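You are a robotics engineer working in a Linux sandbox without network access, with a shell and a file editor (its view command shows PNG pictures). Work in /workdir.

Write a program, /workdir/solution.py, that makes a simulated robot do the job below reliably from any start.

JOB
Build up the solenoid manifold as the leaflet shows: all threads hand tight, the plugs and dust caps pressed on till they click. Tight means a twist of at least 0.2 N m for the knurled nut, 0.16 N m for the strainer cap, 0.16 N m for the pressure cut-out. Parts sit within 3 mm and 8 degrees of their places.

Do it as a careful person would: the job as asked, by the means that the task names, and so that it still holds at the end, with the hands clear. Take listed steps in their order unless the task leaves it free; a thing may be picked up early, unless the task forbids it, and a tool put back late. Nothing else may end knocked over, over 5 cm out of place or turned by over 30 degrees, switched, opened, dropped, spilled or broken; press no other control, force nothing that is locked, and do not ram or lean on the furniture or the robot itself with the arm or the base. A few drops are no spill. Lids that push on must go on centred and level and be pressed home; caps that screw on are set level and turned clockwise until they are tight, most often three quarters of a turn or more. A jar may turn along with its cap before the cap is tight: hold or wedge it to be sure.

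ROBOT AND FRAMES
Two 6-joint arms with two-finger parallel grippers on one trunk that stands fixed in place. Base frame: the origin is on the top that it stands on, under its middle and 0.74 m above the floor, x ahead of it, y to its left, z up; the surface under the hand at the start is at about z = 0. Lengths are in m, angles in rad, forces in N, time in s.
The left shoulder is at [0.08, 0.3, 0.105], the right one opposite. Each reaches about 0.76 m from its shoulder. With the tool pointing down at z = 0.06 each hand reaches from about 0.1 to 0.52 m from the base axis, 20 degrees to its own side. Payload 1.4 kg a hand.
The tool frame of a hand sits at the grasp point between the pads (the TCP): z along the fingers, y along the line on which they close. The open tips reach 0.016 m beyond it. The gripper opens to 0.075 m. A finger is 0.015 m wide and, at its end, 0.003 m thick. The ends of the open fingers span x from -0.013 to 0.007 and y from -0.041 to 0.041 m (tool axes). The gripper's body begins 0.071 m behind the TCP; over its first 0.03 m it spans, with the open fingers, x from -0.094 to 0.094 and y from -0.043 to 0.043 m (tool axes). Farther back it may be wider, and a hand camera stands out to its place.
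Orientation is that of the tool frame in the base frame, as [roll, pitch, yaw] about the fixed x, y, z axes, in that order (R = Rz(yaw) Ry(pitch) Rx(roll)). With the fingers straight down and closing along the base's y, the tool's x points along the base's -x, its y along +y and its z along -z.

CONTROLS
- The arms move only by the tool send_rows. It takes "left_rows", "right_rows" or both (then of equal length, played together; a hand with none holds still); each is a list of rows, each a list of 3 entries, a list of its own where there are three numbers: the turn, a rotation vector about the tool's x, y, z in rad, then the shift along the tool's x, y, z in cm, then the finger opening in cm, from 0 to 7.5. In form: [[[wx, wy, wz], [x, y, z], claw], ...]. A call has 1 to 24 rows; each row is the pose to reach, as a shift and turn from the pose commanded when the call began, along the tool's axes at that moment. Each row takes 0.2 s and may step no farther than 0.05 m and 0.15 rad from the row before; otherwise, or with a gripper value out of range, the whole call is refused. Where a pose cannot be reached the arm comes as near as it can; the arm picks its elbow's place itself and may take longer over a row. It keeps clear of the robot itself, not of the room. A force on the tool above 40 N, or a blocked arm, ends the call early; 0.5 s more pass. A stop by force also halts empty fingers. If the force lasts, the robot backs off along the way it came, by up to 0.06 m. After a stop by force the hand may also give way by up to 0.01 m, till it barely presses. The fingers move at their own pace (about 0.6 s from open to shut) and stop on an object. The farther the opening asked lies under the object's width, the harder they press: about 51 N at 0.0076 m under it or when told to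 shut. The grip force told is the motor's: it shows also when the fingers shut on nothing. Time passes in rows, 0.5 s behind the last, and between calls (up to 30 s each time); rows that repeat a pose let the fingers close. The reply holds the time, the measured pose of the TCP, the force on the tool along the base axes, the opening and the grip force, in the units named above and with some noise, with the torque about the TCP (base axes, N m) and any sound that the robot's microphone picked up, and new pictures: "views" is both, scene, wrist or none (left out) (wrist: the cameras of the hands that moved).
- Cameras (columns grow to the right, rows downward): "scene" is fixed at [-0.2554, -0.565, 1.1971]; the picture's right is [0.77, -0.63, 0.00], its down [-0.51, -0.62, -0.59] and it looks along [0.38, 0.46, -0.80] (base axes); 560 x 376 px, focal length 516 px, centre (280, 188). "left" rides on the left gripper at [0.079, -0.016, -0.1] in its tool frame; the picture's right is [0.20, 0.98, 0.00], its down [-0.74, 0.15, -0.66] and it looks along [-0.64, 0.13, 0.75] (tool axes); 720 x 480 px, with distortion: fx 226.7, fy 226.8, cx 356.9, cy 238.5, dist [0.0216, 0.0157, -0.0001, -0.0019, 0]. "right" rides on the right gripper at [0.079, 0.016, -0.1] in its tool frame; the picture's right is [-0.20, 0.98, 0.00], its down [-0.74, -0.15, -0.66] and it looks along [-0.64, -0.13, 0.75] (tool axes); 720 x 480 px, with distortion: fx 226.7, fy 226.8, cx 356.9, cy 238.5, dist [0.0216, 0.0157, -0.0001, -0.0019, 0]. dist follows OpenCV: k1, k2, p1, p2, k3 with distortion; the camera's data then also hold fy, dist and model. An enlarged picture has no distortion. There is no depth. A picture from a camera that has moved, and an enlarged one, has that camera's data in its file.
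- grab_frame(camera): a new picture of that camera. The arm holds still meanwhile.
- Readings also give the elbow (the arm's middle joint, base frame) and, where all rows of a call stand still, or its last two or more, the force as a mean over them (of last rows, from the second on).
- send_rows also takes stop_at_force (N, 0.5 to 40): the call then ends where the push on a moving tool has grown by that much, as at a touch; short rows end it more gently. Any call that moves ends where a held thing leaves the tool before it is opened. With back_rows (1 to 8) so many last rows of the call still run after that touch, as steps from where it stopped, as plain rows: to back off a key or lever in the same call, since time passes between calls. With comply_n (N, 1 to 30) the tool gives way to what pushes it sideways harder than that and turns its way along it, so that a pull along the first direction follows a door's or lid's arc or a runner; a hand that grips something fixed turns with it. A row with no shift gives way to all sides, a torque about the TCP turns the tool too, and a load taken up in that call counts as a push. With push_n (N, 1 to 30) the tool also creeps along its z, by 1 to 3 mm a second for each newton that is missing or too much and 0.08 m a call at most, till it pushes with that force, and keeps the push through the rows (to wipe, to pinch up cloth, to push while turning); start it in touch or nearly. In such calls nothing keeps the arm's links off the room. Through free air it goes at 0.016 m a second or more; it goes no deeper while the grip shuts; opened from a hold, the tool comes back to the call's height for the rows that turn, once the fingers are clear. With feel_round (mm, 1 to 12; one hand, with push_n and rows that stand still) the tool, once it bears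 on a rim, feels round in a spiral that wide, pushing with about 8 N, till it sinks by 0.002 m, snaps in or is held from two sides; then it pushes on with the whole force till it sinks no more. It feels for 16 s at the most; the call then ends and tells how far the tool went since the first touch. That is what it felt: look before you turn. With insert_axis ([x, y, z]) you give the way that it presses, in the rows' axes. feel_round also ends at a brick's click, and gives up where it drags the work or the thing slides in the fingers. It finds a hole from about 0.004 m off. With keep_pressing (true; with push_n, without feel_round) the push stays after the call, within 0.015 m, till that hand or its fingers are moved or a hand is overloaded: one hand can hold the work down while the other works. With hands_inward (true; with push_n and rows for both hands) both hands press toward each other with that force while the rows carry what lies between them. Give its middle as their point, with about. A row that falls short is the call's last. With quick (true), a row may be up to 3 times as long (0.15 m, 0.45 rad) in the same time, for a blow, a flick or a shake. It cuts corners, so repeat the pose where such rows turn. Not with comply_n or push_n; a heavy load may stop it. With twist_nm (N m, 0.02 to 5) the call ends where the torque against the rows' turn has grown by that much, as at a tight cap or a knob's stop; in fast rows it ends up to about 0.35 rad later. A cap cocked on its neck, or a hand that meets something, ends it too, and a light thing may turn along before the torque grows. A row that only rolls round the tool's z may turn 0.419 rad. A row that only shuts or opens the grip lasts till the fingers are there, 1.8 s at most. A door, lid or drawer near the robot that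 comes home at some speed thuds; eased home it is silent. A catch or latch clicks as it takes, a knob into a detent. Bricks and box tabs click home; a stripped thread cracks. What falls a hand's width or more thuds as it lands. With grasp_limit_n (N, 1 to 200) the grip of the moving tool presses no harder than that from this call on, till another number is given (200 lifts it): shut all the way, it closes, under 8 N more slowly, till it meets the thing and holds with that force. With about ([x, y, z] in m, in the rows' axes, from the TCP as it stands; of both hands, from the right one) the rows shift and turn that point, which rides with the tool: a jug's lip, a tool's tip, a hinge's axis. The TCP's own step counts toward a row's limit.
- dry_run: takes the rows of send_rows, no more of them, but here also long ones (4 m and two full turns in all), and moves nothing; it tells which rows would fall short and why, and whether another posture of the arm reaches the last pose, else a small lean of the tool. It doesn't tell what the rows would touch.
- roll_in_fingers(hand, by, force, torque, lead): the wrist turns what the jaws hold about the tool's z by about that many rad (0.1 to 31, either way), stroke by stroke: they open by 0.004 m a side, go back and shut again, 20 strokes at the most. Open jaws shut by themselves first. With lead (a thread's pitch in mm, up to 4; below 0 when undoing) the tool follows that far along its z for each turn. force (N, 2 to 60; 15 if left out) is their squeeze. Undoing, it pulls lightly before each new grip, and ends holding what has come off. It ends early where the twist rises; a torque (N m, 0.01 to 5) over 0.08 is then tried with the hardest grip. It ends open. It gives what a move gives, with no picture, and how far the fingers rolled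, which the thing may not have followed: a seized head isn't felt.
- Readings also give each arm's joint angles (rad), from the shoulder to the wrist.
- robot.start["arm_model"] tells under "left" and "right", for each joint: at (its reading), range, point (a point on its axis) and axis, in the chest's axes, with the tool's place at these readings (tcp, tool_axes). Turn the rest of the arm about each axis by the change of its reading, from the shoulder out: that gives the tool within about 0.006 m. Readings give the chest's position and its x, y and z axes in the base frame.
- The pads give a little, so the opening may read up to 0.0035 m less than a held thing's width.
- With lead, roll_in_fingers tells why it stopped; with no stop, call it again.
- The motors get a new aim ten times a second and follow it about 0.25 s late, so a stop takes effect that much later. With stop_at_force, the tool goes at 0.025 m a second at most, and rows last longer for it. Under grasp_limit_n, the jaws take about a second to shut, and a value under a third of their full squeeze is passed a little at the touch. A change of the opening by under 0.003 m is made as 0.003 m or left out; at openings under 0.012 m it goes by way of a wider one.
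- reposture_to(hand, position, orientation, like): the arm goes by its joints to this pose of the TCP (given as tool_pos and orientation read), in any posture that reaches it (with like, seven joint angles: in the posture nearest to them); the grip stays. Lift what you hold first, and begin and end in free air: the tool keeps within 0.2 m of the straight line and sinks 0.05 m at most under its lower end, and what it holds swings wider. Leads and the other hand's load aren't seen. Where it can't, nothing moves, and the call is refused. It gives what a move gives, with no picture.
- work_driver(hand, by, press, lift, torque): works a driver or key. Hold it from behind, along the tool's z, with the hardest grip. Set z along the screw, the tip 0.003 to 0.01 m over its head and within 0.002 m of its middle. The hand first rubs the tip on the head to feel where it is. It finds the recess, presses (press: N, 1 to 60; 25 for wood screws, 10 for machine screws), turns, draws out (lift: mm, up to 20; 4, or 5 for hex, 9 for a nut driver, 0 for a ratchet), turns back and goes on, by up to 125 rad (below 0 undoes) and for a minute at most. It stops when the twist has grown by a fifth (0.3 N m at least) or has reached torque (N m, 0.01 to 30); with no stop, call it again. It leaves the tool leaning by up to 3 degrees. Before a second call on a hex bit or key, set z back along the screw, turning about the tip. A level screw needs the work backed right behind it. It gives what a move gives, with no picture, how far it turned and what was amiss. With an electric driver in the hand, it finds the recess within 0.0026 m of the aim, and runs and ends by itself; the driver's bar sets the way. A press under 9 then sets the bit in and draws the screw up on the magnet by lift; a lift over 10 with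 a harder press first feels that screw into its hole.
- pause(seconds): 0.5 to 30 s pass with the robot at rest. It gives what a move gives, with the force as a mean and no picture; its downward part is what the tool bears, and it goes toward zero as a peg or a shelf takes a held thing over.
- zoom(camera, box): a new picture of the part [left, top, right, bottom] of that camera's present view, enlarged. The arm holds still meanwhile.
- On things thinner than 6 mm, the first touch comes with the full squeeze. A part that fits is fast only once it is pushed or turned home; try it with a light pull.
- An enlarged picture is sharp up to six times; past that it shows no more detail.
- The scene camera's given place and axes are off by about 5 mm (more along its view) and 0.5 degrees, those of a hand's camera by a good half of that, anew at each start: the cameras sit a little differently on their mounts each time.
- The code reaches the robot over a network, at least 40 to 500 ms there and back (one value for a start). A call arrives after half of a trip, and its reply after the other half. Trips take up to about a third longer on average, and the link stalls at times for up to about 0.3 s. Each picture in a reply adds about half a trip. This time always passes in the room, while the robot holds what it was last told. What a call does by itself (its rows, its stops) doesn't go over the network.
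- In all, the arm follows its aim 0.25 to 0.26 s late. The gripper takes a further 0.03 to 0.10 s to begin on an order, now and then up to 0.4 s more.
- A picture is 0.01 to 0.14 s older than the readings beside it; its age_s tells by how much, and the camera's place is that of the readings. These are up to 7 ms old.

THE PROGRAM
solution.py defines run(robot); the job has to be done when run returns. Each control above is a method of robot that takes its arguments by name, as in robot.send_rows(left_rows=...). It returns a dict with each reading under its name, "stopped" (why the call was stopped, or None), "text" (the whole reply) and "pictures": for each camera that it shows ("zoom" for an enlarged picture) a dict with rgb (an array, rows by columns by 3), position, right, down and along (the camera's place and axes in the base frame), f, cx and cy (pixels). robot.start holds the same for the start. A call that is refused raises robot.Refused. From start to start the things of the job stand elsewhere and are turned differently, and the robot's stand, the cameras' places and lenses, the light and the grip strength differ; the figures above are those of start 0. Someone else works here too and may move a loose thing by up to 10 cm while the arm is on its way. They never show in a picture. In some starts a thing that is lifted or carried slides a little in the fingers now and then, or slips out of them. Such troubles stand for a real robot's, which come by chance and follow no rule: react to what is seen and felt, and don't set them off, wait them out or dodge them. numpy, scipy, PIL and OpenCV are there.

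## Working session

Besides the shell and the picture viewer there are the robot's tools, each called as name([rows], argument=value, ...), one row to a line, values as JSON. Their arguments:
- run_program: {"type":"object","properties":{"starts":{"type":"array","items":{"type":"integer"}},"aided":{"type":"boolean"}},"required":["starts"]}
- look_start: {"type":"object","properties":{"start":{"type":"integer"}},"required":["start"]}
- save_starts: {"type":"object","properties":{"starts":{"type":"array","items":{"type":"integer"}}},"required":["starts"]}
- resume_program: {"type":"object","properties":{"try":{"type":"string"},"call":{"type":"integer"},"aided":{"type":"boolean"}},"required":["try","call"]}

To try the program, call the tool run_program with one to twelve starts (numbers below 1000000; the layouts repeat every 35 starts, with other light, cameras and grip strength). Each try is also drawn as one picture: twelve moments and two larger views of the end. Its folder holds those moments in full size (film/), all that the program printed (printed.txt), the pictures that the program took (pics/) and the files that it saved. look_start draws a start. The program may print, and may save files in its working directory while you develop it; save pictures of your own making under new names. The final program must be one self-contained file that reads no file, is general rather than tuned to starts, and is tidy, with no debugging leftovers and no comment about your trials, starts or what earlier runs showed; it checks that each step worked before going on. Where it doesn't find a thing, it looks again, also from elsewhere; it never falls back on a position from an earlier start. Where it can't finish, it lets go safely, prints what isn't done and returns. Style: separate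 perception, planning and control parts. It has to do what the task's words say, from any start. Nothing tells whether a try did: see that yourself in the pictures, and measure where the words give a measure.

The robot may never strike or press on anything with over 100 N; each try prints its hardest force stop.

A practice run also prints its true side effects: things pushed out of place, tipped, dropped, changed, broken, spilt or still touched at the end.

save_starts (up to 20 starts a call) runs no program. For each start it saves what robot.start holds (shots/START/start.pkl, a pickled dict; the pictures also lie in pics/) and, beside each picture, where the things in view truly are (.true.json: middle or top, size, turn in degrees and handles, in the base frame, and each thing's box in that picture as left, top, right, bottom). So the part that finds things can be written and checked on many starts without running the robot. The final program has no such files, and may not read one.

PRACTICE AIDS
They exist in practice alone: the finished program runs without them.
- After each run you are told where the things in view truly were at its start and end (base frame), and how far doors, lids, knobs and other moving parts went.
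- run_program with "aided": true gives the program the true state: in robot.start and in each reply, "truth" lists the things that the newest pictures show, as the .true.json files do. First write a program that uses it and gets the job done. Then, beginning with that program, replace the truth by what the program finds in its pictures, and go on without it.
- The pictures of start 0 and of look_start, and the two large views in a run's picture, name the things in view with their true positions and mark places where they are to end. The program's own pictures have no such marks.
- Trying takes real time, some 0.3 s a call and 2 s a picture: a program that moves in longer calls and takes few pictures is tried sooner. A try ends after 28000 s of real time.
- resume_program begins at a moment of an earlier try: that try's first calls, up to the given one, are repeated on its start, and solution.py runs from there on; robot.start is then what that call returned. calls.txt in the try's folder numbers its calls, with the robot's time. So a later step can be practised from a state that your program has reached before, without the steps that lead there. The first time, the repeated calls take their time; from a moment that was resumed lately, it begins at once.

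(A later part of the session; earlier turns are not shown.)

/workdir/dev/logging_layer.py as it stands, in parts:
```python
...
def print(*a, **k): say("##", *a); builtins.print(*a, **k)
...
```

```bash
cd /workdir && cat src/i_control.py src/j_job.py dev/exp2.py
```

```text
# =====================================================================================================================
# Control: moving one arm
# =====================================================================================================================


class Trouble(Exception):
    """Something went otherwise than planned."""


class Arm:
    """Moves an arm in true poses. Its commands lead the readings by what friction and weight hold the joints back."""

    MOST_LEAD = 0.025

    def __init__(self, robot, world, side):
        self.robot, self.world, self.side, self.model = robot, world, side, world.models[side]
        self.command, self.lead, self.opening = self.joints, np.zeros(6), WIDEST
        self.doubt, self.heard = 0.0, ""

    @property
    def joints(self):
        return self.world.joints[self.side]

    @property
    def tool(self):
        return self.model.tool(self.joints).frame

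    @property
    def gap(self):
        return self.world.gaps[self.side]

    def joints_for(self, tools):
        joints, room = self.model.inverse(np.reshape(tools, (-1, 4, 4)))
        if room.min() < 0.003:
            raise Trouble("a pose is out of reach")
        return joints

    def send(self, commands, **options):
        """Plays rows of joint commands and gives the reply. A stop that was not asked for is trouble."""
        chain = self.model.chain
        commands = np.clip(commands, chain.limits[:, 0] + 0.004, chain.limits[:, 1] - 0.004)
        for rows in np.array_split(commands, 1 + (len(commands) - 1) // 24):
            steps = inv(chain.forward(self.command)) @ chain.forward(rows)
            entries = [[rotvec(step).tolist(), (100 * step[:3, 3]).tolist(), 100 * float(self.opening)] for step in steps]
            reply = self.robot.send_rows(**{self.side + "_rows": entries}, **options)
            self.world.read(reply)
            self.command, self.force = rows[-1], np.array(reply[self.side + "_contact_force"])
            self.heard += reply["text"]
            if reply["stopped"] or "out of reach" in reply["text"]:
                self.command, self.lead, self.doubt = self.joints, np.zeros(6), 1.0
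                if "twist_nm" not in options:
                    raise Trouble(reply["stopped"] or "the arm fell short")
                break
        return reply

    def rows_along(self, postures, paces):
        """Picks rows from close postures so that each step is allowed and moves the hand by about its pace (m)."""
        tools = self.model.chain.forward(postures)
        shifts = np.linalg.norm(np.diff(tools[:, :3, 3], axis=0), axis=1)
        turns = Rotation.from_matrix(tools[1:, :3, :3] @ tools[:-1, :3, :3].transpose(0, 2, 1)).magnitude()
        swings = np.abs(np.diff(postures, axis=0)).max(1)
        efforts = np.max([shifts / 0.042, turns / 0.13, (shifts + 0.06 * swings) / paces], axis=0)
        efforts = np.r_[0, np.cumsum(efforts + 1e-9)]
        marks = np.linspace(0, efforts[-1], 2 + int(efforts[-1]))[1:]
        return np.array([np.interp(marks, efforts, column) for column in postures.T]).T

    def travel(self, goal, opening=None):
        """Goes to a posture along a free path, the slower the nearer it comes to anything or to its end."""
        space = Space(self.world, self.side, self.gap if opening is None else max(self.gap, opening))
        path = space.route(self.joints, goal)
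        if path is None:
            raise Trouble("there is no free way")
        postures, marks = space.along(path, 0.004)
        room = np.minimum(np.interp(marks, marks[::4], space.clearance(postures[::4])), 0.6 * (marks[-1] - marks))
        postures += np.linspace(self.command - self.joints, np.zeros(6), len(postures))
        self.opening, self.lead = self.opening if opening is None else opening, np.zeros(6)
        self.send(np.r_[self.rows_along(postures, np.clip(1.5 * room[1:], 0.012, 0.07)), [goal]])
        self.reckon()

    def reckon(self):
        """After a stop the command is not known; in free air it lies close to the reading."""
        self.command = self.command + self.doubt * (self.joints - self.command)
        self.doubt /= 1 + self.doubt

    def follow(self, tools, pace=0.012, rests=2, **options):
        """Moves the command through true poses that lie close together."""
        rows = self.rows_along(np.r_[[self.command], self.joints_for(tools) + self.lead], pace)
        return self.send(np.r_[rows, rows[[-1] * rests]], **options)

    def glide(self, tool, pace=0.012, **options):
        """Moves the command along a straight line to a true pose."""
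        start = self.model.tool(self.command - self.lead).frame
        way = difference(tool, start)
        return self.follow([nudged(start, share * way) for share in np.linspace(0, 1, 12)[1:]], pace, **options)

    def settle(self, tool, within, pace=0.012, tries=5):
        """Glides to a true pose in free air and corrects until the tool is there to within a distance (m)."""
        for _ in range(tries):
            self.glide(tool, pace)
            self.lead = np.clip(self.command - self.joints, -self.MOST_LEAD, self.MOST_LEAD)
            if np.linalg.norm(difference(tool, self.tool) * [1, 1, 0.4, 0.02, 0.02, 0.01]) < within:
                break

    def stay(self, rows=1, **options):
        return self.send(self.command[None].repeat(rows, 0), **options)

    def grip(self, force, opening=0.0):
        self.opening = opening
        return self.stay(2, grasp_limit_n=force)

    def release(self, opening):
        self.opening = min(opening, WIDEST)
        return self.stay(1)
# =====================================================================================================================
# The job
# =====================================================================================================================

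# A part's place on the manifold, the height of its foot where it first meets its seat, and how it goes on.
Step = collections.namedtuple("Step", "kind place mouth method")
STEPS = [Step(STRAINER, (HOUSING, 0, 58), 86, "slide"),
         Step(RED_CAP, (HOUSING, STUB, 52), 65.5, "press"), Step(BLUE_CAP, (NIPPLE, STUB, 52), 65.5, "press"),
         Step(STRAINER_CAP, (HOUSING, 0, 73), 86, "screw"), Step(CUT_OUT, (NIPPLE, 0, 63), 74, "screw"),
         *[Step(RING, (x, 0, 49), 105.5, "slide") for x in POSTS],
         *[Step(kind, (x, 0, 56), 105.5, "slide") for kind, x in zip((BLUE_COIL, GREEN_COIL, RED_COIL), POSTS)],
         *[Step(NUT, (x, 0, 96), 105.5, "screw") for x in POSTS],
         *[Step(PLUG, (x, -39, 66.4), 77, "press") for x in POSTS]]


class Job:
    def __init__(self, robot):
        self.robot, self.world = robot, World(robot.start)
        self.eyes = Eyes(robot, self.world)
        self.finder = Finder(self.eyes)
        self.arms = {side: Arm(robot, self.world, side) for side in SIDES}

    def park(self, side):
        if np.abs(self.arms[side].joints - PARKED).max() > 0.1:
            self.arms[side].travel(PARKED)

    def arm(self, side):
        """An arm to work with, once the other is out of its way."""
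        self.park(SIDES[side == "left"])
        return self.arms[side]

    def look_from_near(self, side, point, distances, near, without=None):
        """Brings a hand's camera to where it sees a point; tells whether there is such a place."""
        arm = self.arm(side)
        for joints in itertools.islice(viewpoints(self.world, side, point, distances, near, without), 4):
            with contextlib.suppress(Trouble):
                arm.travel(joints)
                return True
        return False

    def calibrate(self, side):
        world, eyes = self.world, self.eyes
        for x, distances, roll in ((0, (0.2, 0.25, 0.3), 0), (-0.06, (0.1, 0.15, 0.2, 0.3), 1.2),
                                   (0.06, (0.1, 0.15, 0.2, 0.3), -1.2)):
            point = apply(world.frame(world.manifold), (x, 0, 0.04))
            near = np.r_[self.arms[side].joints[0], FOLDED[1:5], roll]
            if self.look_from_near(side, point, distances, near, world.manifold):
                view = eyes.take(side)
                eyes.measure_fingers(view)
                eyes.measure_thing(view, world.manifold, retries=10)

    def survey(self):
        for row, column in itertools.product(range(3), repeat=2):
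            size = self.eyes.lenses["scene"].size / 3
            box = [float(edge) for edge in (*(size * (column, row)), *(size * (column + 1, row + 1)))]
            self.finder.detect(self.eyes.adopt("scene", self.robot.zoom(camera="scene", box=box)["pictures"]["zoom"]))

    def prepare(self):
        world, eyes = self.world, self.eyes
        view = eyes.adopt("scene", self.robot.start["pictures"]["scene"])
        eyes.find_manifold(view) and eyes.find_leaflet(view)
        for side in SIDES:
            self.park(side)
        view = eyes.take("scene")
        world.leaflet.parent or eyes.find_leaflet(view)
        eyes.measure_thing(eyes.take("scene", world.frame(world.manifold)[:3, 3], 0.5), world.manifold)
        for side in SIDES:
            self.calibrate(side)
            self.park(side)
        self.finder.restart()
        self.survey()

    def seat(self, step):
        return self.world.frame(self.world.manifold) @ pose(np.array(step.place) * MM)

    def inspect(self, part, hold):
        """Looks at a part on the bench from close by, with the hand that is to take it."""
        arm, middle = self.arm(hold.side), apply(self.world.frame(part), part.shape.middle)
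        hover = arm.joints_for(shifted(hold.tool, HOVER * Z))[0]
        if hold.tool[2, 0] > -0.3:
            arm.travel(hover, max(hold.opening, min(hold.width + 0.03, WIDEST)))
        else:
            self.look_from_near(hold.side, middle, (0.06, 0.09), hover, part)
        if not self.finder.confirm(self.eyes.take(hold.side, middle, 0.14), part):
            raise Trouble(f"the {part.kind.name} is not where it was")

    def pick(self, part, hold):
        arm, intended = self.arm(hold.side), inv(hold.tool) @ hold.station.frame
        hover = shifted(hold.tool, HOVER * Z)
        if np.linalg.norm((arm.joints_for(hover)[0] - arm.joints) * SWEEP) > 0.02:
            arm.travel(arm.joints_for(hover)[0], hold.opening)
            self.eyes.measure_thing(self.eyes.take(hold.side, apply(self.world.frame(part), part.shape.middle), 0.14), part)
        tool = self.world.frame(part) @ inv(intended)
        arm.opening = hold.opening
        arm.settle(shifted(tool, 0.6 * HOVER * Z), 1.5 * MM)
        arm.settle(shifted(tool, 4 * MM * Z), 1.5 * MM)
        arm.settle(tool, 0.7 * MM, 0.004, 3)
        arm.grip(part.kind.squeeze) if part.kind is not RING else arm.grip(200, 22 * MM)
        if abs(arm.gap - hold.width + 1 * MM) > 4 * MM:
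            arm.release(hold.opening)
            arm.glide(hover)
            raise Trouble(f"the {part.kind.name} was not gripped well")
        self.world.attach(part, hold.side, intended)
        arm.glide(shifted(arm.tool, HOVER * Z), rests=0)

    def carry(self, part, hold):
        """Takes a held part to above a station and measures how it sits in the hand."""
        arm = self.arm(hold.side)
        arm.travel(arm.joints_for(shifted(hold.tool, hold.station.lift * Z))[0])
        if hold.station.seated:
            self.eyes.measure_thing(self.eyes.take(hold.side), self.world.manifold)
        view = self.eyes.take(hold.side, apply(self.world.frame(part), part.shape.middle), 0.14)
        if not self.finder.confirm_held(view, part):
            print("held part not confirmed")
        return arm

    def set_down(self, part, hold):
        spun = hold.tool @ self.world.belief.values[part]
        arm = self.carry(part, hold)
        tool = spun @ inv(self.world.belief.values[part])
        arm.settle(shifted(tool, 5 * MM * Z), 1.2 * MM)
        arm.glide(shifted(tool, -0.5 * MM * Z), 0.003)
        arm.release(hold.opening)
        self.world.put(part, "bench", hold.station.frame, resting_spread(hold.station.frame, part.kind, 3 * MM, 5 * DEG))
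        arm.glide(shifted(arm.tool, HOVER * Z))

    def fit_on(self, part, hold, step):
        spin = inv(hold.station.frame) @ hold.tool @ self.world.belief.values[part]
        arm = self.carry(part, hold)
        tool = self.seat(step) @ spin @ inv(self.world.belief.values[part])
        travel = (step.mouth - step.place[2]) * MM
        arm.settle(shifted(tool, (travel + 3 * MM) * Z), 0.5 * MM, 0.004)
        self.experiment(arm, part, step, tool, travel)
        arm.release(hold.opening)
        self.world.put(part, "manifold", pose(np.array(step.place) * MM), spread_of([1 * MM, 1 * MM, 8 * MM], 2 * DEG))
        arm.glide(shifted(tool, hold.station.lift * Z))
        self.eyes.measure_thing(self.eyes.take(hold.side), self.world.manifold)
        self.eyes.measure_thing(self.eyes.take(hold.side, apply(self.world.frame(part), part.shape.middle), 0.14), part, retries=6)
        print("seated", part.kind.name, (self.world.belief.values[part][:3, 3] / MM).round(1))

    def do(self, step):
        world = self.world
        goal = Station(self.seat(step), (step.mouth - step.place[2] + 10) * MM, 0, True)
        part = min((part for part in world.parts if part.kind is step.kind and part.parent == "bench"),
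                   key=lambda part: np.linalg.norm(world.frame(part)[:3, 3] - goal.frame[:3, 3]))
        while part.parent != "manifold":
            holds = Router(world, part).plan(goal._replace(frame=self.seat(step)))
            if not holds:
                raise Trouble("no plan")
            if part.parent == "bench":
                self.inspect(part, holds[0])
                self.pick(part, Router(world, part).plan(goal._replace(frame=self.seat(step)))[0])
            elif holds[0].station.seated:
                self.fit_on(part, holds[0], step)
            else:
                self.set_down(part, holds[0])

def truth_near(job, point):
    T = job.robot.truth or []
    if isinstance(T, dict): T = T.get("things", [])
    T = [t for t in T if "centre" in t and np.linalg.norm((np.array(t["centre"]) - point)[:2]) < 0.025 and t["centre"][2] > 0.03]
    return " ; ".join("%s %s" % (t["name"], " ".join(str(v) for k, v in t.items() if k not in ("name", "box", "size", "boxes"))) for t in T)[:400]

def fit_on(self, part, hold, step):
    world, eyes = self.world, self.eyes
    spin = inv(hold.station.frame) @ hold.tool @ world.belief.values[part]
    arm = self.carry(part, hold)
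    at = lambda z: self.seat(step) @ pose((z - step.place[2]) * MM * Z) @ spin @ inv(world.belief.values[part])
    def where(tag=""):
        f = inv(world.frame(world.manifold)) @ world.frame(part)
        d = (f[:3, 3] / MM - (*step.place[:2], 0))
        say("    AT", tag, d.round(1), "tilt", (f[:2, 2] / DEG).round(1), "F", arm.force); return d[2]
    def look(held=True):
        view = eyes.take(arm.side, apply(world.frame(part), part.shape.middle), 0.2)
        eyes.measure_thing(view, world.manifold)
        if held: self.finder.confirm_held(view, part)
        say("    TRUTH", truth_near(self, self.seat(step)[:3, 3])); where("look")
    def wiggle(z, r):
        t = at(z); n = 20
        arm.follow([shifted(t, r * min(1, 0.5 + k / 20, (n - 1 - k) / 3) * np.array([np.cos(k * 1.1), np.sin(k * 1.1), 0])) for k in range(n)], 0.005, 2)
    arm.settle(at(step.mouth + 6), 1 * MM, 0.004)
    look()
    arm.settle(at(step.mouth + 3), 0.5 * MM, 0.004); where("hover")
    if step.method == "slide":
        z = step.mouth + 3
        while z > step.place[2]:
            z = max(step.place[2], z - (8 if z > step.mouth - 15 else 20))
            arm.glide(at(z), 0.003)
            if where(z) > z + 2.5:
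                wiggle(max(z, where() - 3.5), 3 * MM); arm.glide(at(z), 0.003)
                if where("wiggled") > z + 2.5: break
            if z > step.mouth - 15: look()
        arm.glide(at(where()), 0.003)
    elif step.method == "press":
        arm.heard = ""
        for z in np.arange(step.mouth - 2, step.place[2] - 16, -3.0):
            arm.glide(at(z), 0.002); where(z)
            if "click" in arm.heard or arm.force[2] > 28: break
            if z > step.mouth - 6: look()
        look()
        arm.glide(at(where()), 0.003)
    else:
        centre = self.seat(step)[:3, 3]
        about = lambda a: pose(centre, a * Z) @ pose(-centre)
        angles = np.arange(-3, 3.01, 0.1); j, room = arm.model.inverse(np.array([about(a) @ at(step.mouth + 3) for a in angles]))
        ok = (room > 0.04) & (np.abs(j[:, 5]) < 1.3)
        ok[ok] = Space(world, arm.side, hold.opening).distances(j[ok], hold.opening, False, 0.02)[1] > 0.006
        lo, hi = angles[ok].min(), angles[ok].max(); say("    range", lo, hi, ok.sum())
        arm.follow([about(a) @ at(step.mouth + 3) for a in np.linspace(0, hi, 12)], 0.02); look()
        arm.settle(about(hi) @ at(step.mouth + 3), 0.5 * MM, 0.004)
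        z = step.mouth + 3
        while z > step.place[2] - 2:
            z -= 2.5; arm.glide(about(hi) @ at(z), 0.002)
            if where(z) > z + 2.5: break
        look()
        held = world.belief.values[part]
        for stroke in range(10):
            z = where("stroke")
            r = arm.follow([about(a) @ at(z - 1.5) for a in np.linspace(hi, lo, 24)], 0.01, twist_nm=0.25)
            a = heading((arm.tool @ inv(at(z)))[:3, 0]); where("turned %.2f" % (hi - a))
            look(stroke < 2)
            if r["stopped"]:
                for k in range(5):
                    a -= 0.08; arm.glide(about(a) @ at(where()), 0.004); look(False)
                    if a < lo: break
                if hi - a < 1.2: break
            z = where(); arm.release(hold.opening)
            arm.follow([about(b) @ at(z) for b in np.linspace(a, hi, 24)], 0.02)
            arm.settle(about(hi) @ at(z), 0.8 * MM, 0.004)
            arm.grip(part.kind.squeeze)
    z = where("end")
    arm.release(hold.opening)
    world.put(part, "manifold", pose(np.array([*step.place[:2], step.place[2] if step.method == "slide" else z]) * MM), spread_of([1 * MM, 1 * MM, 5 * MM], 2 * DEG))
    arm.glide(shifted(arm.tool, (step.mouth - z + 20) * MM * Z) if step.method == "slide" else shifted(arm.tool, 0.02 * Z))
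    view = eyes.take(arm.side, apply(world.frame(part), part.shape.middle), 0.2)
    eyes.measure_thing(view, world.manifold); eyes.measure_thing(view, part, retries=6)
    say("    TRUTH", truth_near(self, self.seat(step)[:3, 3]))
    print("seated", part.kind.name, (world.belief.values[part][:3, 3] / MM).round(1))
Job.fit_on = fit_on
_wrap(Job, "fit_on", before=lambda self, part, *a, **k: say("== fit_on", part.kind.name))

def do(self, step):
    world = self.world; refused = []
    goal = Station(self.seat(step), (step.mouth - step.place[2] + 10) * MM, 0, True)
    part = min((part for part in world.parts if part.kind is step.kind and part.parent == "bench"),
               key=lambda part: np.linalg.norm(world.frame(part)[:3, 3] - goal.frame[:3, 3]))
    for _ in range(14):
        if part.parent == "manifold": return
        holds = Router(world, part, refused).plan(goal._replace(frame=self.seat(step)))
        if not holds: raise Trouble("no plan")
        try:
            if part.parent == "bench":
                self.inspect(part, holds[0])
                self.pick(part, Router(world, part, refused).plan(goal._replace(frame=self.seat(step)))[0])
            elif holds[0].station.seated: self.fit_on(part, holds[0], step)
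            else: self.set_down(part, holds[0])
        except Trouble as t:
            print("trouble", str(t)[:80]); refused.append((holds[0].side, holds[0].tool))
            if "free way" not in str(t):
                arm = self.arms[holds[0].side]; arm.release(holds[0].opening); world.lose(part); arm.glide(shifted(arm.tool, 0.02 * Z)); return
Job.do = do
def run(robot):
    job = Job(Spy(robot))
    try:
        job.prepare()
        print("missing", [p.kind.name for p in job.world.missing()])
        for step in STEPS:
            try: job.do(step)
            except Exception:
                print(traceback.format_exc()[-100:]); say(traceback.format_exc())
                if any(job.world.held(s) for s in SIDES): break
    except Exception: print(traceback.format_exc())
    dump(job)
```

```bash
cd /workdir && cat dev/logging_layer.py dev/rl.py dev/batch.py dev/lib2.py tools/ops.sh tools/ops2.sh tools/mont.py; grep -n "^def " dev/ba1.py
```

```text
# ---- development logging ----
import pickle, time, traceback, builtins, os
np.set_printoptions(precision=4, suppress=True, linewidth=200)
_LOG = open("log.txt", "w", buffering=1)
_REC = []
def say(*a): _LOG.write(" ".join(str(x) for x in a) + "\n")
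def print(*a, **k): say("##", *a); builtins.print(*a, **k)
def mmdeg(d): return " ".join("%.1f" % a for a in np.r_[d[:3] / MM, d[3:] / DEG])
def name_of(shape):
    return next((k.name for k in KINDS if k.shape is shape), "manifold" if shape is MANIFOLD else "leaflet" if shape is LEAFLET else "fingers")
class Spy:
    def __init__(s, robot): s.r, s.start, s.n, s.clock, s.truth = robot, robot.start, 0, 0, {}
    def __getattr__(s, name):
        f = getattr(s.r, name)
        if name == "Refused": return f
        def call(**kw):
            r = f(**kw); s.n += 1; s.clock = r.get("clock", s.clock)
            _REC.append((name, kw, {k: v for k, v in r.items() if k != "pictures"},
                         {c: {k: v for k, v in p.items() if k != "rgb"} for c, p in (r.get("pictures") or {}).items()}))
            if r.get("truth"): s.truth = r["truth"]
            side = "left" if "left_rows" in kw or kw.get("hand") == "left" else "right"
            if name not in ("zoom", "grab_frame", "dry_run"):
                extra = [l for l in r["text"].split("\n") if l.strip() and not l.lstrip().startswith(("left_", "right_", "clock", "chest", "left joints", "right joints", "stopped"))]
                say("[%d %.0fs]" % (s.n, s.clock), name[:4], side[0], len(kw.get(side + "_rows", [])), {k: v for k, v in kw.items() if "rows" not in k} or "",
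                    "gap %.1f" % (r[side + "_grip_width"] * 1000), "g", r[side + "_finger_force"], "F", r[side + "_contact_force"], "T", r[side + "_torque"], (r["stopped"] or "")[:110], " / ".join(extra)[:400])
            else: say("[%d]" % s.n, name, kw.get("camera"))
            return r
        return call
def _note(self, view, shape, best, step, surprise):
    say("    fit", view.name, name_of(shape), "q%.2f n%d s%.1f |" % (best.quality, best.count, surprise), mmdeg(step))
    _FITS.append(dict(call=view.call, camera=view.camera, wood=view.wood, shape=name_of(shape), frame=best.frame, quality=best.quality, surprise=surprise, joints=view.joints, name=view.name,
        information=best.information, gaps=dict(self.world.gaps), all_joints=dict(self.world.joints), tools={s: self.world.origin(s).frame for s in SIDES},
        things=[(name_of(t.shape), t.parent, self.world.frame(t)) for t in (self.world.manifold, self.world.leaflet, *self.world.parts) if t.parent]))
_FITS = []
Eyes.note = _note
Eyes.remark = lambda self, view, place, f: say("    cand", (place[:2] * 1000).round(), f.kind.name, "up", f.frame[2, :3].round() + 0, "g%.0f q%.2f sh%.2f" % (f.gain, f.quality, f.shown))
def _wrap(cls, name, before=None, after=None):
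    f = getattr(cls, name)
    def g(self, *a, **k):
        if before: before(self, *a, **k)
        t = time.process_time(); r = f(self, *a, **k)
        if after: after(self, r, time.process_time() - t, *a, **k)
        return r
    setattr(cls, name, g)
_wrap(Eyes, "adopt", after=lambda self, r, t, *a, **k: setattr(r, "call", self.robot.n))
_wrap(Arm, "glide", after=lambda self, r, t, tool, *a, **k: say("    miss", mmdeg(difference(self.tool, tool))))
_wrap(Arm, "travel", after=lambda self, r, t, goal, *a, **k: say("    arrive", ((self.joints - goal) * 1000).round(), "cpu %.1f" % t))
_wrap(Router, "plan", after=lambda self, H, t, *a, **k: say("  plan", self.kind.name, "cpu %.1f" % t, " | ".join("%s(%.3f %.3f) t%d o%.0f c%.1f" % (h.side[0], *h.tool[:2, 3], np.arccos(-h.tool[2, 2].clip(-1, 1)) / DEG * np.sign(h.tool[2, 0]), (h.opening - h.width) * 500, h.cost) for h in H)))
for _n in ("inspect", "pick", "set_down", "fit_on"):
    _wrap(Job, _n, before=lambda self, part, *a, _n=_n, **k: say("==", _n, part.kind.name, (self.world.frame(part)[:3, 3] * 1000).round(1)))
def dump(job):
    say("cpu total", time.process_time())
    for t in (job.world.manifold, *job.world.parts):
        if t.parent: say("thing", name_of(t.shape), t.parent, (apply(job.world.frame(t), t.kind.hull.middle if t.kind else (0, 0, 0)) * 1000).round(1), (rotvec(job.world.frame(t)) / DEG).round(1))
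    pickle.dump(dict(start=job.robot.start, calls=_REC, fits=_FITS), open("rec.pkl", "wb"))
exec(open('/workdir/dev/lib2.py').read())
from PIL import Image
class Run:
    def __init__(s,d):
        s.d=d=glob.glob('/workdir/runs/'+d+'*')[0] if not os.path.isdir(d) else d
        s.rec=pickle.load(open(d+'/rec.pkl','rb')); s.calls=s.rec['calls']; s.fits=s.rec['fits']
        z=sorted(glob.glob(d+'/pics/*_zoom.png'),key=lambda f:int(os.path.basename(f).split('_')[0])); n=[i+1 for i,c in enumerate(s.calls) if c[0]=='zoom']
        s.files=dict(zip(n,z)); assert len(n)==len(z),(len(n),len(z))
    def rgb(s,n): return np.array(Image.open(s.files[n]).convert('RGB'))
    def pic(s,n): return dict(s.calls[n-1][3]['zoom'],rgb=s.rgb(n))
    def view(s,f):
        v=View(s.pic(f['call'])); v.camera=f['camera']; v.wood=f['wood']; return v
    def sheet(s,ns,out,cols=3,w=480):
        ims=[]
        for n in ns:
            im=s.rgb(n).copy(); cv2.putText(im,str(n),(5,30),0,1,(0,255,255),2); ims.append(im)
        mont(ims,out,cols,w)
SHAPES={k.name:k.shape for k in KINDS}; SHAPES.update(manifold=MANIFOLD,leaflet=LEAFLET)
exec(open('/workdir/dev/rl.py').read())
from scipy.optimize import least_squares
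def truth(R,n):
    T=R.calls[n-1][2].get('truth') or []
    return T.get('things',[]) if isinstance(T,dict) else T
def true_manifold(R):
    F=[f for f in R.fits if f['shape']=='manifold'][-1]; M=F['things'][0][2]
    T=[t for n in range(len(R.calls)//2,len(R.calls)) for t in truth(R,n) if 'centre' in t and t['centre'][2]>0.045 and t['name'] in('dust cap','strainer cap','seal ring','pressure cut-out')]
    spots={'dust cap':[(HOUSING,STUB),(NIPPLE,STUB)],'strainer cap':[(HOUSING,0)],'seal ring':[(x,0) for x in POSTS],'pressure cut-out':[(NIPPLE,0)]}
    A=[];B=[]
    for t in T:
        if t['foot_top_z'][0]>{'dust cap':.058,'strainer cap':.08,'seal ring':.05,'pressure cut-out':.066}[t['name']]: continue
        s=min(spots[t['name']],key=lambda s:np.linalg.norm(apply(M,(s[0]*MM,s[1]*MM,0))[:2]-t['centre'][:2])); A.append(complex(*s)*MM); B.append(complex(*t['centre'][:2]))
    A=np.array(A);B=np.array(B); z=((B-B.mean())*(A-A.mean()).conj()).sum(); z/=abs(z); o=B.mean()-z*A.mean()
    return pose((o.real,o.imag,0),np.angle(z)*Z)
if __name__=='__main__':
  for name in sys.argv[1:]:
    R=Run(name); st=R.rec['start']; M=true_manifold(R); W=World(st)
    for side in SIDES:
        F=[f for f in R.fits if f['shape']=='manifold' and f['quality']>0.45 and f['name']==side]; m=W.models[side]
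        keep=[]
        for f in F:
            if all(np.abs(f['joints']-g['joints']).max()>0.05 for g in keep): keep.append(f)
        F=keep
        Q=np.array([f['joints'] for f in F]); Wt=m.weights(Q)
        for sf in (1.5,30):
            sig=np.r_[[.04]*6,[.006]*6,np.array([0.01,1,1,5,5,5])*1e-3,[sf*MM]*3,[.3*DEG]*3,[3*MM]*3,[.25*DEG]*3]; mean=np.r_[np.zeros(12),np.array([0,1,1,6,6,6])*1e-3,np.zeros(12)]
            def res(x,raw=False):
                p=mean+x*sig; q=Q+p[:6]+p[6:12]*(Q-m.MIDDLE)+p[12:18]*Wt
                C=nudged(m.foot,p[18:24])@inv(m.foot)@m.chain.forward(q)@nudged(m.mount,p[24:30])
                out=[]
                for c,f in zip(C,F):
                    seen=c@inv(f['camera'])@f['frame']; pt=f['camera']@pose((0,0,0.12)); d=difference(c@pose((0,0,0.12)),M@inv(f['frame'])@pt); out.append(d/np.r_[[.7*MM]*3,[.25*DEG]*3])
                return np.array(out) if raw else np.r_[np.ravel(out),x]
            s=least_squares(res,np.zeros(30)); p=mean+s.x*sig; r=res(s.x,True)
            if sf==30 and os.environ.get("V"):
                for f,e,w in zip(F,r,Wt): print("     ",f["call"],f["joints"].round(2),"pitch %.2f"%f["joints"][1:4].sum(),"w",w[1:5].round(2),(e*[.7,.7,.7,.25,.25,.25]).round(1))
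            print(name,side,len(F),'footsig',sf,'cost %.0f'%(2*s.cost),'rms',np.sqrt((r**2).mean(0)).round(1),'\n   off',(p[:6]/DEG).round(1),'gear',(p[6:12]*1e3).round(0),'sag',(p[12:18]*1e3).round(1),'foot',(p[18:21]/MM).round(1),(p[21:24]/DEG).round(1))
import sys,pickle,time,json,glob,os
sys.path.insert(0,'/workdir/tools')
from mont import mont
for _f in ['src/head.py']+sorted(glob.glob('src/[a-z]_*.py',root_dir='/workdir')): exec(compile(open('/workdir/'+_f).read(),_f,'exec'))
exec(open('/workdir/dev/ba1.py').read())
#!/bin/bash
# ops.sh run name [n-th]: the log of one fit_on
awk -v name="$2" -v nth="${3:-1}" '/^== fit_on/{ if (index($0,name)) {c++; p=(c==nth)} else p=0 } /^  plan/{p=0} p' runs/$1/log.txt | grep -v -E "zoom|miss|arrive|fit (left|right) manifold" | awk '{ if ($0 ~ /send [lr] [0-9]+  gap/ && $0 !~ /stopped|sound|click|heard/) next; print}' | cut -c1-${W:-230}
#!/bin/bash
awk -v name="$2" -v nth="${3:-1}" '/^== fit_on/{ if (index($0,name)) {c++; p=(c==nth)} else p=0 } /^  plan/{p=0} p' runs/$1/log.txt | grep -E "twist|click|crack|sound|TRUTH|AT (turned|end|[0-9]|hover|wig)|range|stopped|seated" | sed -E 's/(mesh strainer|seal ring|valve coil) \[[^;]*; //g; s/; the commanded.*//; s/tilt//' | cut -c1-${W:-170}
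import sys
from PIL import Image
def mont(files,out,cols=3,w=None):
    ims=[Image.open(f).convert('RGB') if isinstance(f,str) else Image.fromarray(f) for f in files]
    if w: ims=[m.resize((w,int(m.height*w/m.width)),Image.LANCZOS) for m in ims]
    cw=max(m.width for m in ims); ch=max(m.height for m in ims)
    rows=(len(ims)+cols-1)//cols
    W=Image.new('RGB',(cw*cols,ch*rows))
    for i,m in enumerate(ims): W.paste(m,((i%cols)*cw,(i//cols)*ch))
    W.save(out)
if __name__=='__main__':
    mont(sys.argv[4:],sys.argv[1],int(sys.argv[2]),int(sys.argv[3]) or None)
2:def tool_pose(r,s): return pose(r[s+'_tool_pos'],Rotation.from_euler('xyz',r[s+'_orientation']).as_matrix())
3:def show(p): return 'dict('+', '.join('%s=%.2f'%kv for kv in p.items())+')'
5:def overlay(view,bodies,scale=1.0,others=(),box=None,gain=1):
13:def bundle(obs,build,params,psig,frames,sched=(8,6,4,3,3,3),verbose=True):
```

View /workdir/start0/pics/000_scene.png

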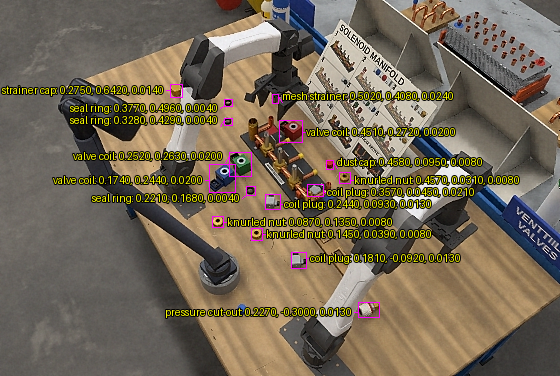

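```bash
cd /workdir && ls runs/015_start0 runs/015_start0/film | head -40; sed -n 1,140p runs/015_start0/log.txt | cut -c1-170
```

```text
runs/015_start0:
calls.txt
film
film.png
log.txt
pics
printed.txt
rec.pkl
solution.py

runs/015_start0/film:
00_0s.png
01_53s.png
02_100s.png
03_166s.png
04_267s.png
05_415s.png
06_572s.png
07_746s.png
08_922s.png
09_1135s.png
10_1412s.png
11_1688s.png
    fit scene manifold q0.74 n624 s0.4 | -0.7 -7.6 1.8 0.0 -0.0 3.2
    fit scene leaflet q0.97 n220 s2.3 | 6.1 29.5 9.8 -0.0 0.3 -1.1
[1 4s] send l 11  gap 75.0 g 0.2 F [1.9, 0.8, 1.4] T [0.03, 0.0, -0.04]  
    arrive [ 6. -1.  2.  0.  7. -0.] cpu 0.2
[2 7s] send r 11  gap 75.0 g 0.1 F [1.8, -1.2, 0.4] T [0.01, 0.02, 0.02]  
    arrive [ 1. -1. -5. 11.  2. -0.] cpu 0.0
[3] zoom scene
[4] zoom scene
    fit scene manifold q0.77 n1638 s0.3 | 0.3 0.4 -0.7 -0.0 0.1 0.2
[5 12s] send l 14  gap 75.0 g 0.1 F [0.7, 2.0, 1.1] T [0.06, -0.02, -0.09]  
    arrive [ 3.  4. -8. -5.  6.  1.] cpu 0.0
[6] zoom left
    fit left fingers q0.62 n103 s1.6 | 2.7 1.4 2.2 -0.0 -0.1 0.0
    fit left manifold q0.72 n1497 s1.5 | -12.7 3.3 -0.7 1.5 -0.6 -1.9
[7 15s] send l 5  gap 75.0 g 0.1 F [-1.2, -0.6, -1.4] T [-0.01, -0.02, 0.04]  
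    arrive [-1. -8. 12. -5. -7.  3.] cpu 0.0
[8] zoom left
    fit left fingers q0.81 n149 s1.0 | 0.2 0.1 0.2 -0.0 -0.1 0.1
    fit left manifold q0.69 n1254 s1.8 | -1.7 -1.2 -2.0 -0.4 0.2 -0.4
[9 19s] send l 13  gap 75.0 g 0.0 F [0.0, 0.2, -1.2] T [-0.01, 0.01, 0.04]  
[10 22s] send l 13  gap 75.0 g 0.1 F [-1.1, 0.6, -2.9] T [-0.03, 0.01, 0.03]  
    arrive [-5. -0.  6. -0. -2.  5.] cpu 0.0
[11] zoom left
    fit left fingers q0.58 n186 s0.7 | 0.1 0.0 0.2 0.0 0.0 -0.0
    fit left manifold q0.73 n1353 s1.4 | 1.1 -3.0 -0.1 -0.5 -0.0 -0.3
[12 28s] send l 20  gap 75.0 g 0.0 F [0.0, -1.7, -0.8] T [0.01, -0.04, -0.02]  
    arrive [ 4. -2.  2.  3. -9. -6.] cpu 0.1
[13 32s] send r 18  gap 75.0 g 0.0 F [-2.2, -0.6, -1.1] T [-0.06, 0.0, -0.04]  
    arrive [-5. -5.  2.  4.  7. -5.] cpu 0.1
[14] zoom right
    fit right fingers q0.69 n173 s10.0 | 3.5 3.0 8.1 0.1 0.0 0.1
    fit right manifold q0.59 n1094 s0.7 | -2.2 10.6 10.2 1.7 0.7 0.1
[15 34s] send r 4  gap 75.0 g 0.0 F [1.5, 0.1, 0.9] T [-0.12, -0.08, 0.02]  
    arrive [ -4.   2. -10.   3.   7.  -1.] cpu 0.0
[16] zoom right
    fit right fingers q0.75 n176 s2.0 | -0.4 0.4 -0.0 -0.0 0.0 0.1
    fit right manifold q0.61 n1169 s0.9 | 1.4 0.4 -0.5 0.1 -0.1 -0.0
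[17 40s] send r 23  gap 75.0 g 0.0 F [2.6, 0.8, 1.1] T [0.01, 0.06, 0.0]  
    arrive [ -4.  15. -18.  14.  -4.   7.] cpu 0.0
[18] zoom right
    fit right fingers q0.58 n84 s1.0 | -0.3 -0.3 0.1 -0.0 0.0 -0.0
    fit right manifold q0.65 n1284 s0.4 | -1.9 -0.1 -1.2 0.0 0.4 0.0
[19 46s] send r 20  gap 75.0 g 0.0 F [1.1, -1.9, 1.4] T [0.01, 0.0, -0.03]  
    arrive [ -3.   8. -11.   1.  -7.  -6.] cpu 0.1
[20] zoom scene
    cand [285. 636.] strainer cap up [0. 0. 1.] g587 q0.98 sh0.52
    fit scene strainer cap q0.92 n38 s0.1 | 0.2 2.2 -1.4 0.2 0.1 2.5
[21] zoom scene
    cand [375. 489.] seal ring up [0. 0. 1.] g286 q0.95 sh1.00
    fit scene seal ring q0.79 n65 s0.1 | -0.8 -1.7 2.2 0.0 -0.0 -2.3
    cand [525. 438.] mesh strainer up [0. 0. 1.] g175 q0.93 sh1.00
    fit scene mesh strainer q0.67 n89 s0.2 | 1.6 2.3 -2.6 0.3 -0.1 -0.4
    cand [327. 426.] seal ring up [0. 0. 1.] g289 q0.94 sh0.94
    fit scene seal ring q0.82 n51 s0.1 | -0.7 -1.4 2.1 0.0 -0.0 5.2
    cand [483. 288.] red coil up [0. 0. 1.] g205 q0.72 sh0.14
    cand [462. 303.] seal ring up [0. 0. 1.] g81 q0.73 sh0.46
[22] zoom scene
[23] zoom scene
[24] zoom scene
    cand [450. 249.] red coil up [0. 0. 1.] g1770 q0.89 sh0.70
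    fit scene red coil q0.91 n103 s0.5 | 1.8 3.0 -3.2 0.4 -0.3 3.7
    cand [252. 237.] green coil up [0. 0. 1.] g2108 q0.86 sh1.00
    fit scene green coil q0.90 n180 s0.3 | 1.6 3.6 -4.4 0.1 -0.1 -5.9
    cand [195. 237.] blue coil up [0. 0. 1.] g2345 q0.79 sh1.00
    fit scene blue coil q0.76 n269 s0.5 | 0.9 2.8 -4.7 0.2 0.0 -9.1
    cand [456.  27.] knurled nut up [0. 0. 1.] g634 q0.91 sh1.00
    fit scene knurled nut q0.85 n81 s0.1 | 1.1 0.6 -1.2 -0.0 -0.1 -3.8
    cand [240.  96.] coil plug up [1. 0. 0.] g646 q0.74 sh1.00
    fit scene coil plug q0.64 n154 s0.0 | -0.4 -0.2 1.3 0.0 0.0 -0.4
    cand [ 87. 132.] knurled nut up [0. 0. 1.] g622 q0.90 sh1.00
    fit scene knurled nut q0.86 n87 s0.1 | -0.2 1.0 -0.4 0.1 -0.1 -4.4
    cand [ 303. -117.] coil plug up [1. 0. 0.] g738 q0.70 sh0.83
    fit scene coil plug q0.27 n100 s0.0 | 1.8 0.0 -0.4 0.0 0.1 0.1
    cand [456.  93.] red dust cap up [0. 0. 1.] g411 q0.76 sh1.00
    fit scene red dust cap q0.93 n40 s0.0 | 0.1 0.6 -0.8 0.1 -0.1 -0.4
    cand [144.  36.] knurled nut up [0. 0. 1.] g602 q0.90 sh1.00
    fit scene knurled nut q0.84 n91 s0.1 | -0.7 -1.3 2.9 0.1 -0.0 0.4
    cand [153. 234.] seal ring up [1. 0. 0.] g13 q0.94 sh0.96
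    cand [363.  48.] coil plug up [1. 0. 0.] g276 q0.83 sh0.74
    fit scene coil plug q0.62 n81 s0.0 | -0.0 -0.9 0.9 -0.0 -0.0 0.9
    cand [186. 273.] coil plug up [-1.  0.  0.] g28 q0.83 sh0.08
    cand [213. 276.] coil plug up [ 0. -1.  0.] g15 q0.78 sh0.10
    cand [219. 168.] seal ring up [0. 0. 1.] g283 q0.96 sh1.00
    fit scene seal ring q0.82 n69 s0.2 | -1.8 -2.5 4.6 0.1 -0.0 -0.2
[25] zoom scene
[26] zoom scene
[27] zoom scene
    cand [177. -90.] coil plug up [1. 0. 0.] g567 q0.75 sh0.95
    fit scene coil plug q0.63 n134 s0.2 | 0.6 -4.0 3.1 -0.0 -0.1 -7.3
    cand [ -12. -111.] blue dust cap up [0. 0. 1.] g394 q0.72 sh1.00
    fit scene blue dust cap q0.91 n55 s0.1 | -0.4 -0.1 -0.5 0.2 -0.1 2.4
    cand [ 222. -297.] pressure cut-out up [1. 0. 0.] g504 q0.79 sh0.74
    fit scene pressure cut-out q0.66 n110 s0.1 | -1.4 -2.1 1.4 -0.0 -0.1 -3.3
[28] zoom scene
## missing []
  plan mesh strainer cpu 0.1 l(0.500 0.406) t-7 o9 c1.2 | l(0.345 0.313) t-7 o4 c1.1
== inspect mesh strainer [501.6 406.1  -0. ]
[29 58s] send l 11  gap 49.9 g 0.1 F [-4.0, -0.5, -2.3] T [-0.02, 0.01, 0.02]  
    arrive [ -2. -18.  28. -13.  -4.   3.] cpu 0.1
[30] zoom left
    cand [502. 406.] mesh strainer up [0. 0. 1.] g150 q0.76 sh1.00
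    fit left mesh strainer q0.50 n497 s3.0 | -2.8 2.6 -1.9 -0.4 0.2 -1.5
  plan mesh strainer cpu 0.1 l(0.499 0.405) t-7 o9 c0.7 | l(0.344 0.312) t-7 o4 c1.1
== pick mesh strainer [500.5 405.5  -0. ]
[31 61s] send l 5  gap 38.1 g 0.1 F [3.4, 1.0, 0.4] T [0.03, 0.03, 0.04]  
    miss -1.5 -0.3 -3.2 -0.1 0.3 0.1
[32 62s] send l 3  gap 38.1 g 0.1 F [1.0, 0.3, 0.1] T [0.03, 0.01, 0.04]  
    miss -0.3 0.3 0.9 0.1 -0.0 -0.2
[33 64s] send l 5  gap 38.1 g 0.0 F [2.5, 0.5, 1.1] T [0.01, -0.01, -0.04]  
    miss 2.2 0.2 -0.1 0.1 -0.0 -0.2
[34 65s] send l 3  gap 38.1 g 0.0 F [3.0, -0.3, 1.1] T [0.02, 0.03, -0.04]  
    miss -0.3 -0.2 0.0 -0.1 0.2 -0.1
[35 67s] send l 4  gap 38.1 g 0.0 F [3.0, 0.4, 0.5] T [0.0, 0.04, 0.01]  
    miss -1.0 -0.3 0.6 -0.1 0.1 -0.1
[36 68s] send l 3  gap 38.1 g 0.1 F [0.9, 0.4, -1.0] T [0.0, -0.03, -0.05]  
    miss -0.8 -0.7 0.5 0.1 0.1 0.3
[37 69s] send l 3  gap 38.1 g 0.1 F [2.3, 0.8, 1.1] T [-0.01, -0.01, -0.01]  
    miss 1.0 0.2 0.4 0.2 -0.4 0.3
[38 72s] send l 2 {'grasp_limit_n': 10} gap 18.9 g 9.9 F [-3.8, -1.0, 0.2] T [0.01, -0.01, -0.01]  
[39 73s] send l 6  gap 18.9 g 10.0 F [-5.2, -0.6, -2.5] T [-0.02, -0.02, -0.04]  
    miss 0.2 -0.9 2.1 0.1 -0.3 -0.1
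  plan mesh strainer cpu 0.1 l(0.345 0.311) t-7 o4 c0.9
== fit_on mesh strainer
[40 76s] send l 9  gap 18.9 g 10.4 F [1.5, -0.1, 0.4] T [-0.05, 0.01, -0.06]  
    arrive [-1.  6.  2. -5.  0. -3.] cpu 0.1
[41] zoom left
    fit left manifold q0.77 n1154 s1.2 | -0.7 0.5 -1.0 -0.0 0.0 -0.1
[42] zoom left
    fit left mesh strainer q0.77 n429 s1.0 | 0.3 -0.2 -1.3 -0.2 -0.2 -0.1
[43 79s] send l 4  gap 18.9 g 10.4 F [0.9, 0.2, -0.2] T [-0.02, 0.01, 0.0]  
    miss -0.2 0.4 -0.3 -0.2 -0.0 0.1
[44] zoom left
    fit left manifold q0.66 n686 s0.9 | -0.1 0.2 0.1 -0.1 0.0 0.0
    fit left mesh strainer q0.86 n302 s0.4 | 0.1 -0.1 0.1 -0.0 0.1 -0.1
    TRUTH mesh strainer [0.346, 0.314, 0.117] 151.0 0 [0.093, 0.141]
    AT look [ 0.  -0.1 91.9] tilt [-0.1 -0.1] F [ 0.9  0.2 -0.2]
[45 81s] send l 3  gap 18.9 g 9.6 F [0.7, 1.1, 0.6] T [0.04, 0.03, -0.03]  
    miss -0.3 -0.5 0.7 -0.1 0.1 0.1
[46 82s] send l 3  gap 18.9 g 10.0 F [0.2, 0.9, 0.2] T [-0.01, 0.03, 0.01]  
    miss -0.3 -0.4 -0.8 0.0 -0.0 -0.1
```

```bash
cd /workdir && ls shots/0 shots/0/pics; python3 - <<'P'
import json,glob
for s in (0,8):
    for f in sorted(glob.glob(f'shots/{s}/pics/*scene*.true.json')):
        d=json.load(open(f)); T=d if isinstance(d,list) else d.get('things',d)
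        for t in T: print(s,{k:v for k,v in t.items() if k!='box'})
P
```

```text
shots/0:
pics
start.pkl

shots/0/pics:
000_left.json
000_left.png
000_left.true.json
000_right.json
000_right.png
000_right.true.json
000_scene.json
000_scene.png
000_scene.true.json
0 {'name': 'seal ring', 'centre': [0.221, 0.168, 0.004], 'size': [0.023, 0.023, 0.008], 'yaw': 94.0, 'tilt': 0, 'foot_top_z': [0.0, 0.008]}
0 {'name': 'valve coil', 'centre': [0.174, 0.244, 0.02], 'size': [0.038, 0.071, 0.04], 'yaw': -83.0, 'tilt': 0, 'foot_top_z': [0.0, 0.04]}
0 {'name': 'seal ring', 'centre': [0.328, 0.429, 0.004], 'size': [0.023, 0.023, 0.008], 'yaw': 26.0, 'tilt': 0, 'foot_top_z': [0.0, 0.008]}
0 {'name': 'valve coil', 'centre': [0.252, 0.263, 0.02], 'size': [0.038, 0.071, 0.04], 'yaw': 174.0, 'tilt': 0, 'foot_top_z': [0.0, 0.04]}
0 {'name': 'seal ring', 'centre': [0.377, 0.496, 0.004], 'size': [0.023, 0.023, 0.008], 'yaw': 117.0, 'tilt': 0, 'foot_top_z': [0.0, 0.008]}
0 {'name': 'valve coil', 'centre': [0.451, 0.272, 0.02], 'size': [0.038, 0.071, 0.04], 'yaw': -176.0, 'tilt': 0, 'foot_top_z': [0.0, 0.04]}
0 {'name': 'mesh strainer', 'centre': [0.502, 0.408, 0.024], 'size': [0.02, 0.02, 0.048], 'yaw': 157.0, 'tilt': 0, 'foot_top_z': [0.0, 0.048]}
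0 {'name': 'knurled nut', 'centre': [0.087, 0.135, 0.008], 'size': [0.027, 0.027, 0.016], 'yaw': 127.0, 'tilt': 0, 'foot_top_z': [0.0, 0.016]}
0 {'name': 'coil plug', 'centre': [0.244, 0.093, 0.013], 'size': [0.025, 0.038, 0.036], 'yaw': -1.0, 'tilt': 90, 'foot_top_z': [0.0, 0.025]}
0 {'name': 'knurled nut', 'centre': [0.145, 0.039, 0.008], 'size': [0.027, 0.027, 0.016], 'yaw': -115.0, 'tilt': 0, 'foot_top_z': [0.0, 0.016]}
0 {'name': 'coil plug', 'centre': [0.357, 0.045, 0.021], 'size': [0.025, 0.038, 0.036], 'yaw': 24.0, 'tilt': 90, 'foot_top_z': [0.008, 0.033]}
0 {'name': 'knurled nut', 'centre': [0.457, 0.031, 0.008], 'size': [0.027, 0.027, 0.016], 'yaw': 108.0, 'tilt': 0, 'foot_top_z': [0.0, 0.016]}
0 {'name': 'coil plug', 'centre': [0.181, -0.092, 0.013], 'size': [0.025, 0.038, 0.036], 'yaw': 8.0, 'tilt': 90, 'foot_top_z': [0.0, 0.025]}
0 {'name': 'strainer cap', 'centre': [0.275, 0.642, 0.014], 'size': [0.036, 0.036, 0.027], 'yaw': -152.0, 'tilt': 0, 'foot_top_z': [0.0, 0.027]}
0 {'name': 'pressure cut-out', 'centre': [0.227, -0.3, 0.013], 'size': [0.026, 0.026, 0.046], 'yaw': -18.0, 'tilt': 90, 'foot_top_z': [0.0, 0.026]}
0 {'name': 'dust cap', 'centre': [0.458, 0.095, 0.008], 'size': [0.022, 0.022, 0.016], 'yaw': -158.0, 'tilt': 0, 'foot_top_z': [0.0, 0.016]}
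8 {'name': 'seal ring', 'centre': [0.313, 0.324, 0.004], 'size': [0.023, 0.023, 0.008], 'yaw': 5.0, 'tilt': 0, 'foot_top_z': [0.0, 0.008]}
8 {'name': 'valve coil', 'centre': [0.236, 0.032, 0.02], 'size': [0.038, 0.071, 0.04], 'yaw': 149.0, 'tilt': 0, 'foot_top_z': [0.0, 0.04]}
8 {'name': 'seal ring', 'centre': [0.126, 0.159, 0.004], 'size': [0.023, 0.023, 0.008], 'yaw': -172.0, 'tilt': 0, 'foot_top_z': [0.0, 0.008]}
8 {'name': 'valve coil', 'centre': [0.399, 0.198, 0.02], 'size': [0.038, 0.071, 0.04], 'yaw': -169.0, 'tilt': 0, 'foot_top_z': [0.0, 0.04]}
8 {'name': 'seal ring', 'centre': [0.205, 0.103, 0.004], 'size': [0.023, 0.023, 0.008], 'yaw': 122.0, 'tilt': 0, 'foot_top_z': [0.0, 0.008]}
8 {'name': 'valve coil', 'centre': [0.307, 0.184, 0.02], 'size': [0.038, 0.071, 0.04], 'yaw': 72.0, 'tilt': 0, 'foot_top_z': [0.0, 0.04]}
8 {'name': 'knurled nut', 'centre': [0.239, -0.07, 0.008], 'size': [0.027, 0.027, 0.016], 'yaw': -127.0, 'tilt': 0, 'foot_top_z': [0.0, 0.016]}
8 {'name': 'coil plug', 'centre': [0.402, -0.261, 0.021], 'size': [0.025, 0.038, 0.036], 'yaw': 62.0, 'tilt': 68, 'foot_top_z': [-0.003, 0.046]}
8 {'name': 'knurled nut', 'centre': [0.221, -0.446, 0.008], 'size': [0.027, 0.027, 0.016], 'yaw': 28.0, 'tilt': 0, 'foot_top_z': [0.0, 0.016]}
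8 {'name': 'coil plug', 'centre': [0.454, -0.505, 0.013], 'size': [0.025, 0.038, 0.036], 'yaw': 135.0, 'tilt': 90, 'foot_top_z': [0.0, 0.025]}
8 {'name': 'knurled nut', 'centre': [0.591, -0.374, 0.008], 'size': [0.027, 0.027, 0.016], 'yaw': 80.0, 'tilt': 0, 'foot_top_z': [0.0, 0.016]}
8 {'name': 'coil plug', 'centre': [0.278, -0.296, 0.013], 'size': [0.025, 0.038, 0.036], 'yaw': 51.0, 'tilt': 90, 'foot_top_z': [0.0, 0.025]}
8 {'name': 'strainer cap', 'centre': [0.435, 0.286, 0.014], 'size': [0.036, 0.036, 0.027], 'yaw': -136.0, 'tilt': 0, 'foot_top_z': [0.0, 0.027]}
8 {'name': 'pressure cut-out', 'centre': [0.237, -0.218, 0.013], 'size': [0.026, 0.026, 0.046], 'yaw': 106.0, 'tilt': 90, 'foot_top_z': [0.0, 0.026]}
8 {'name': 'dust cap', 'centre': [0.448, -0.279, 0.008], 'size': [0.022, 0.022, 0.016], 'yaw': -12.0, 'tilt': 0, 'foot_top_z': [0.0, 0.016]}
8 {'name': 'dust cap', 'centre': [0.266, -0.35, 0.008], 'size': [0.022, 0.022, 0.016], 'yaw': 179.0, 'tilt': 0, 'foot_top_z': [0.0, 0.016]}
```

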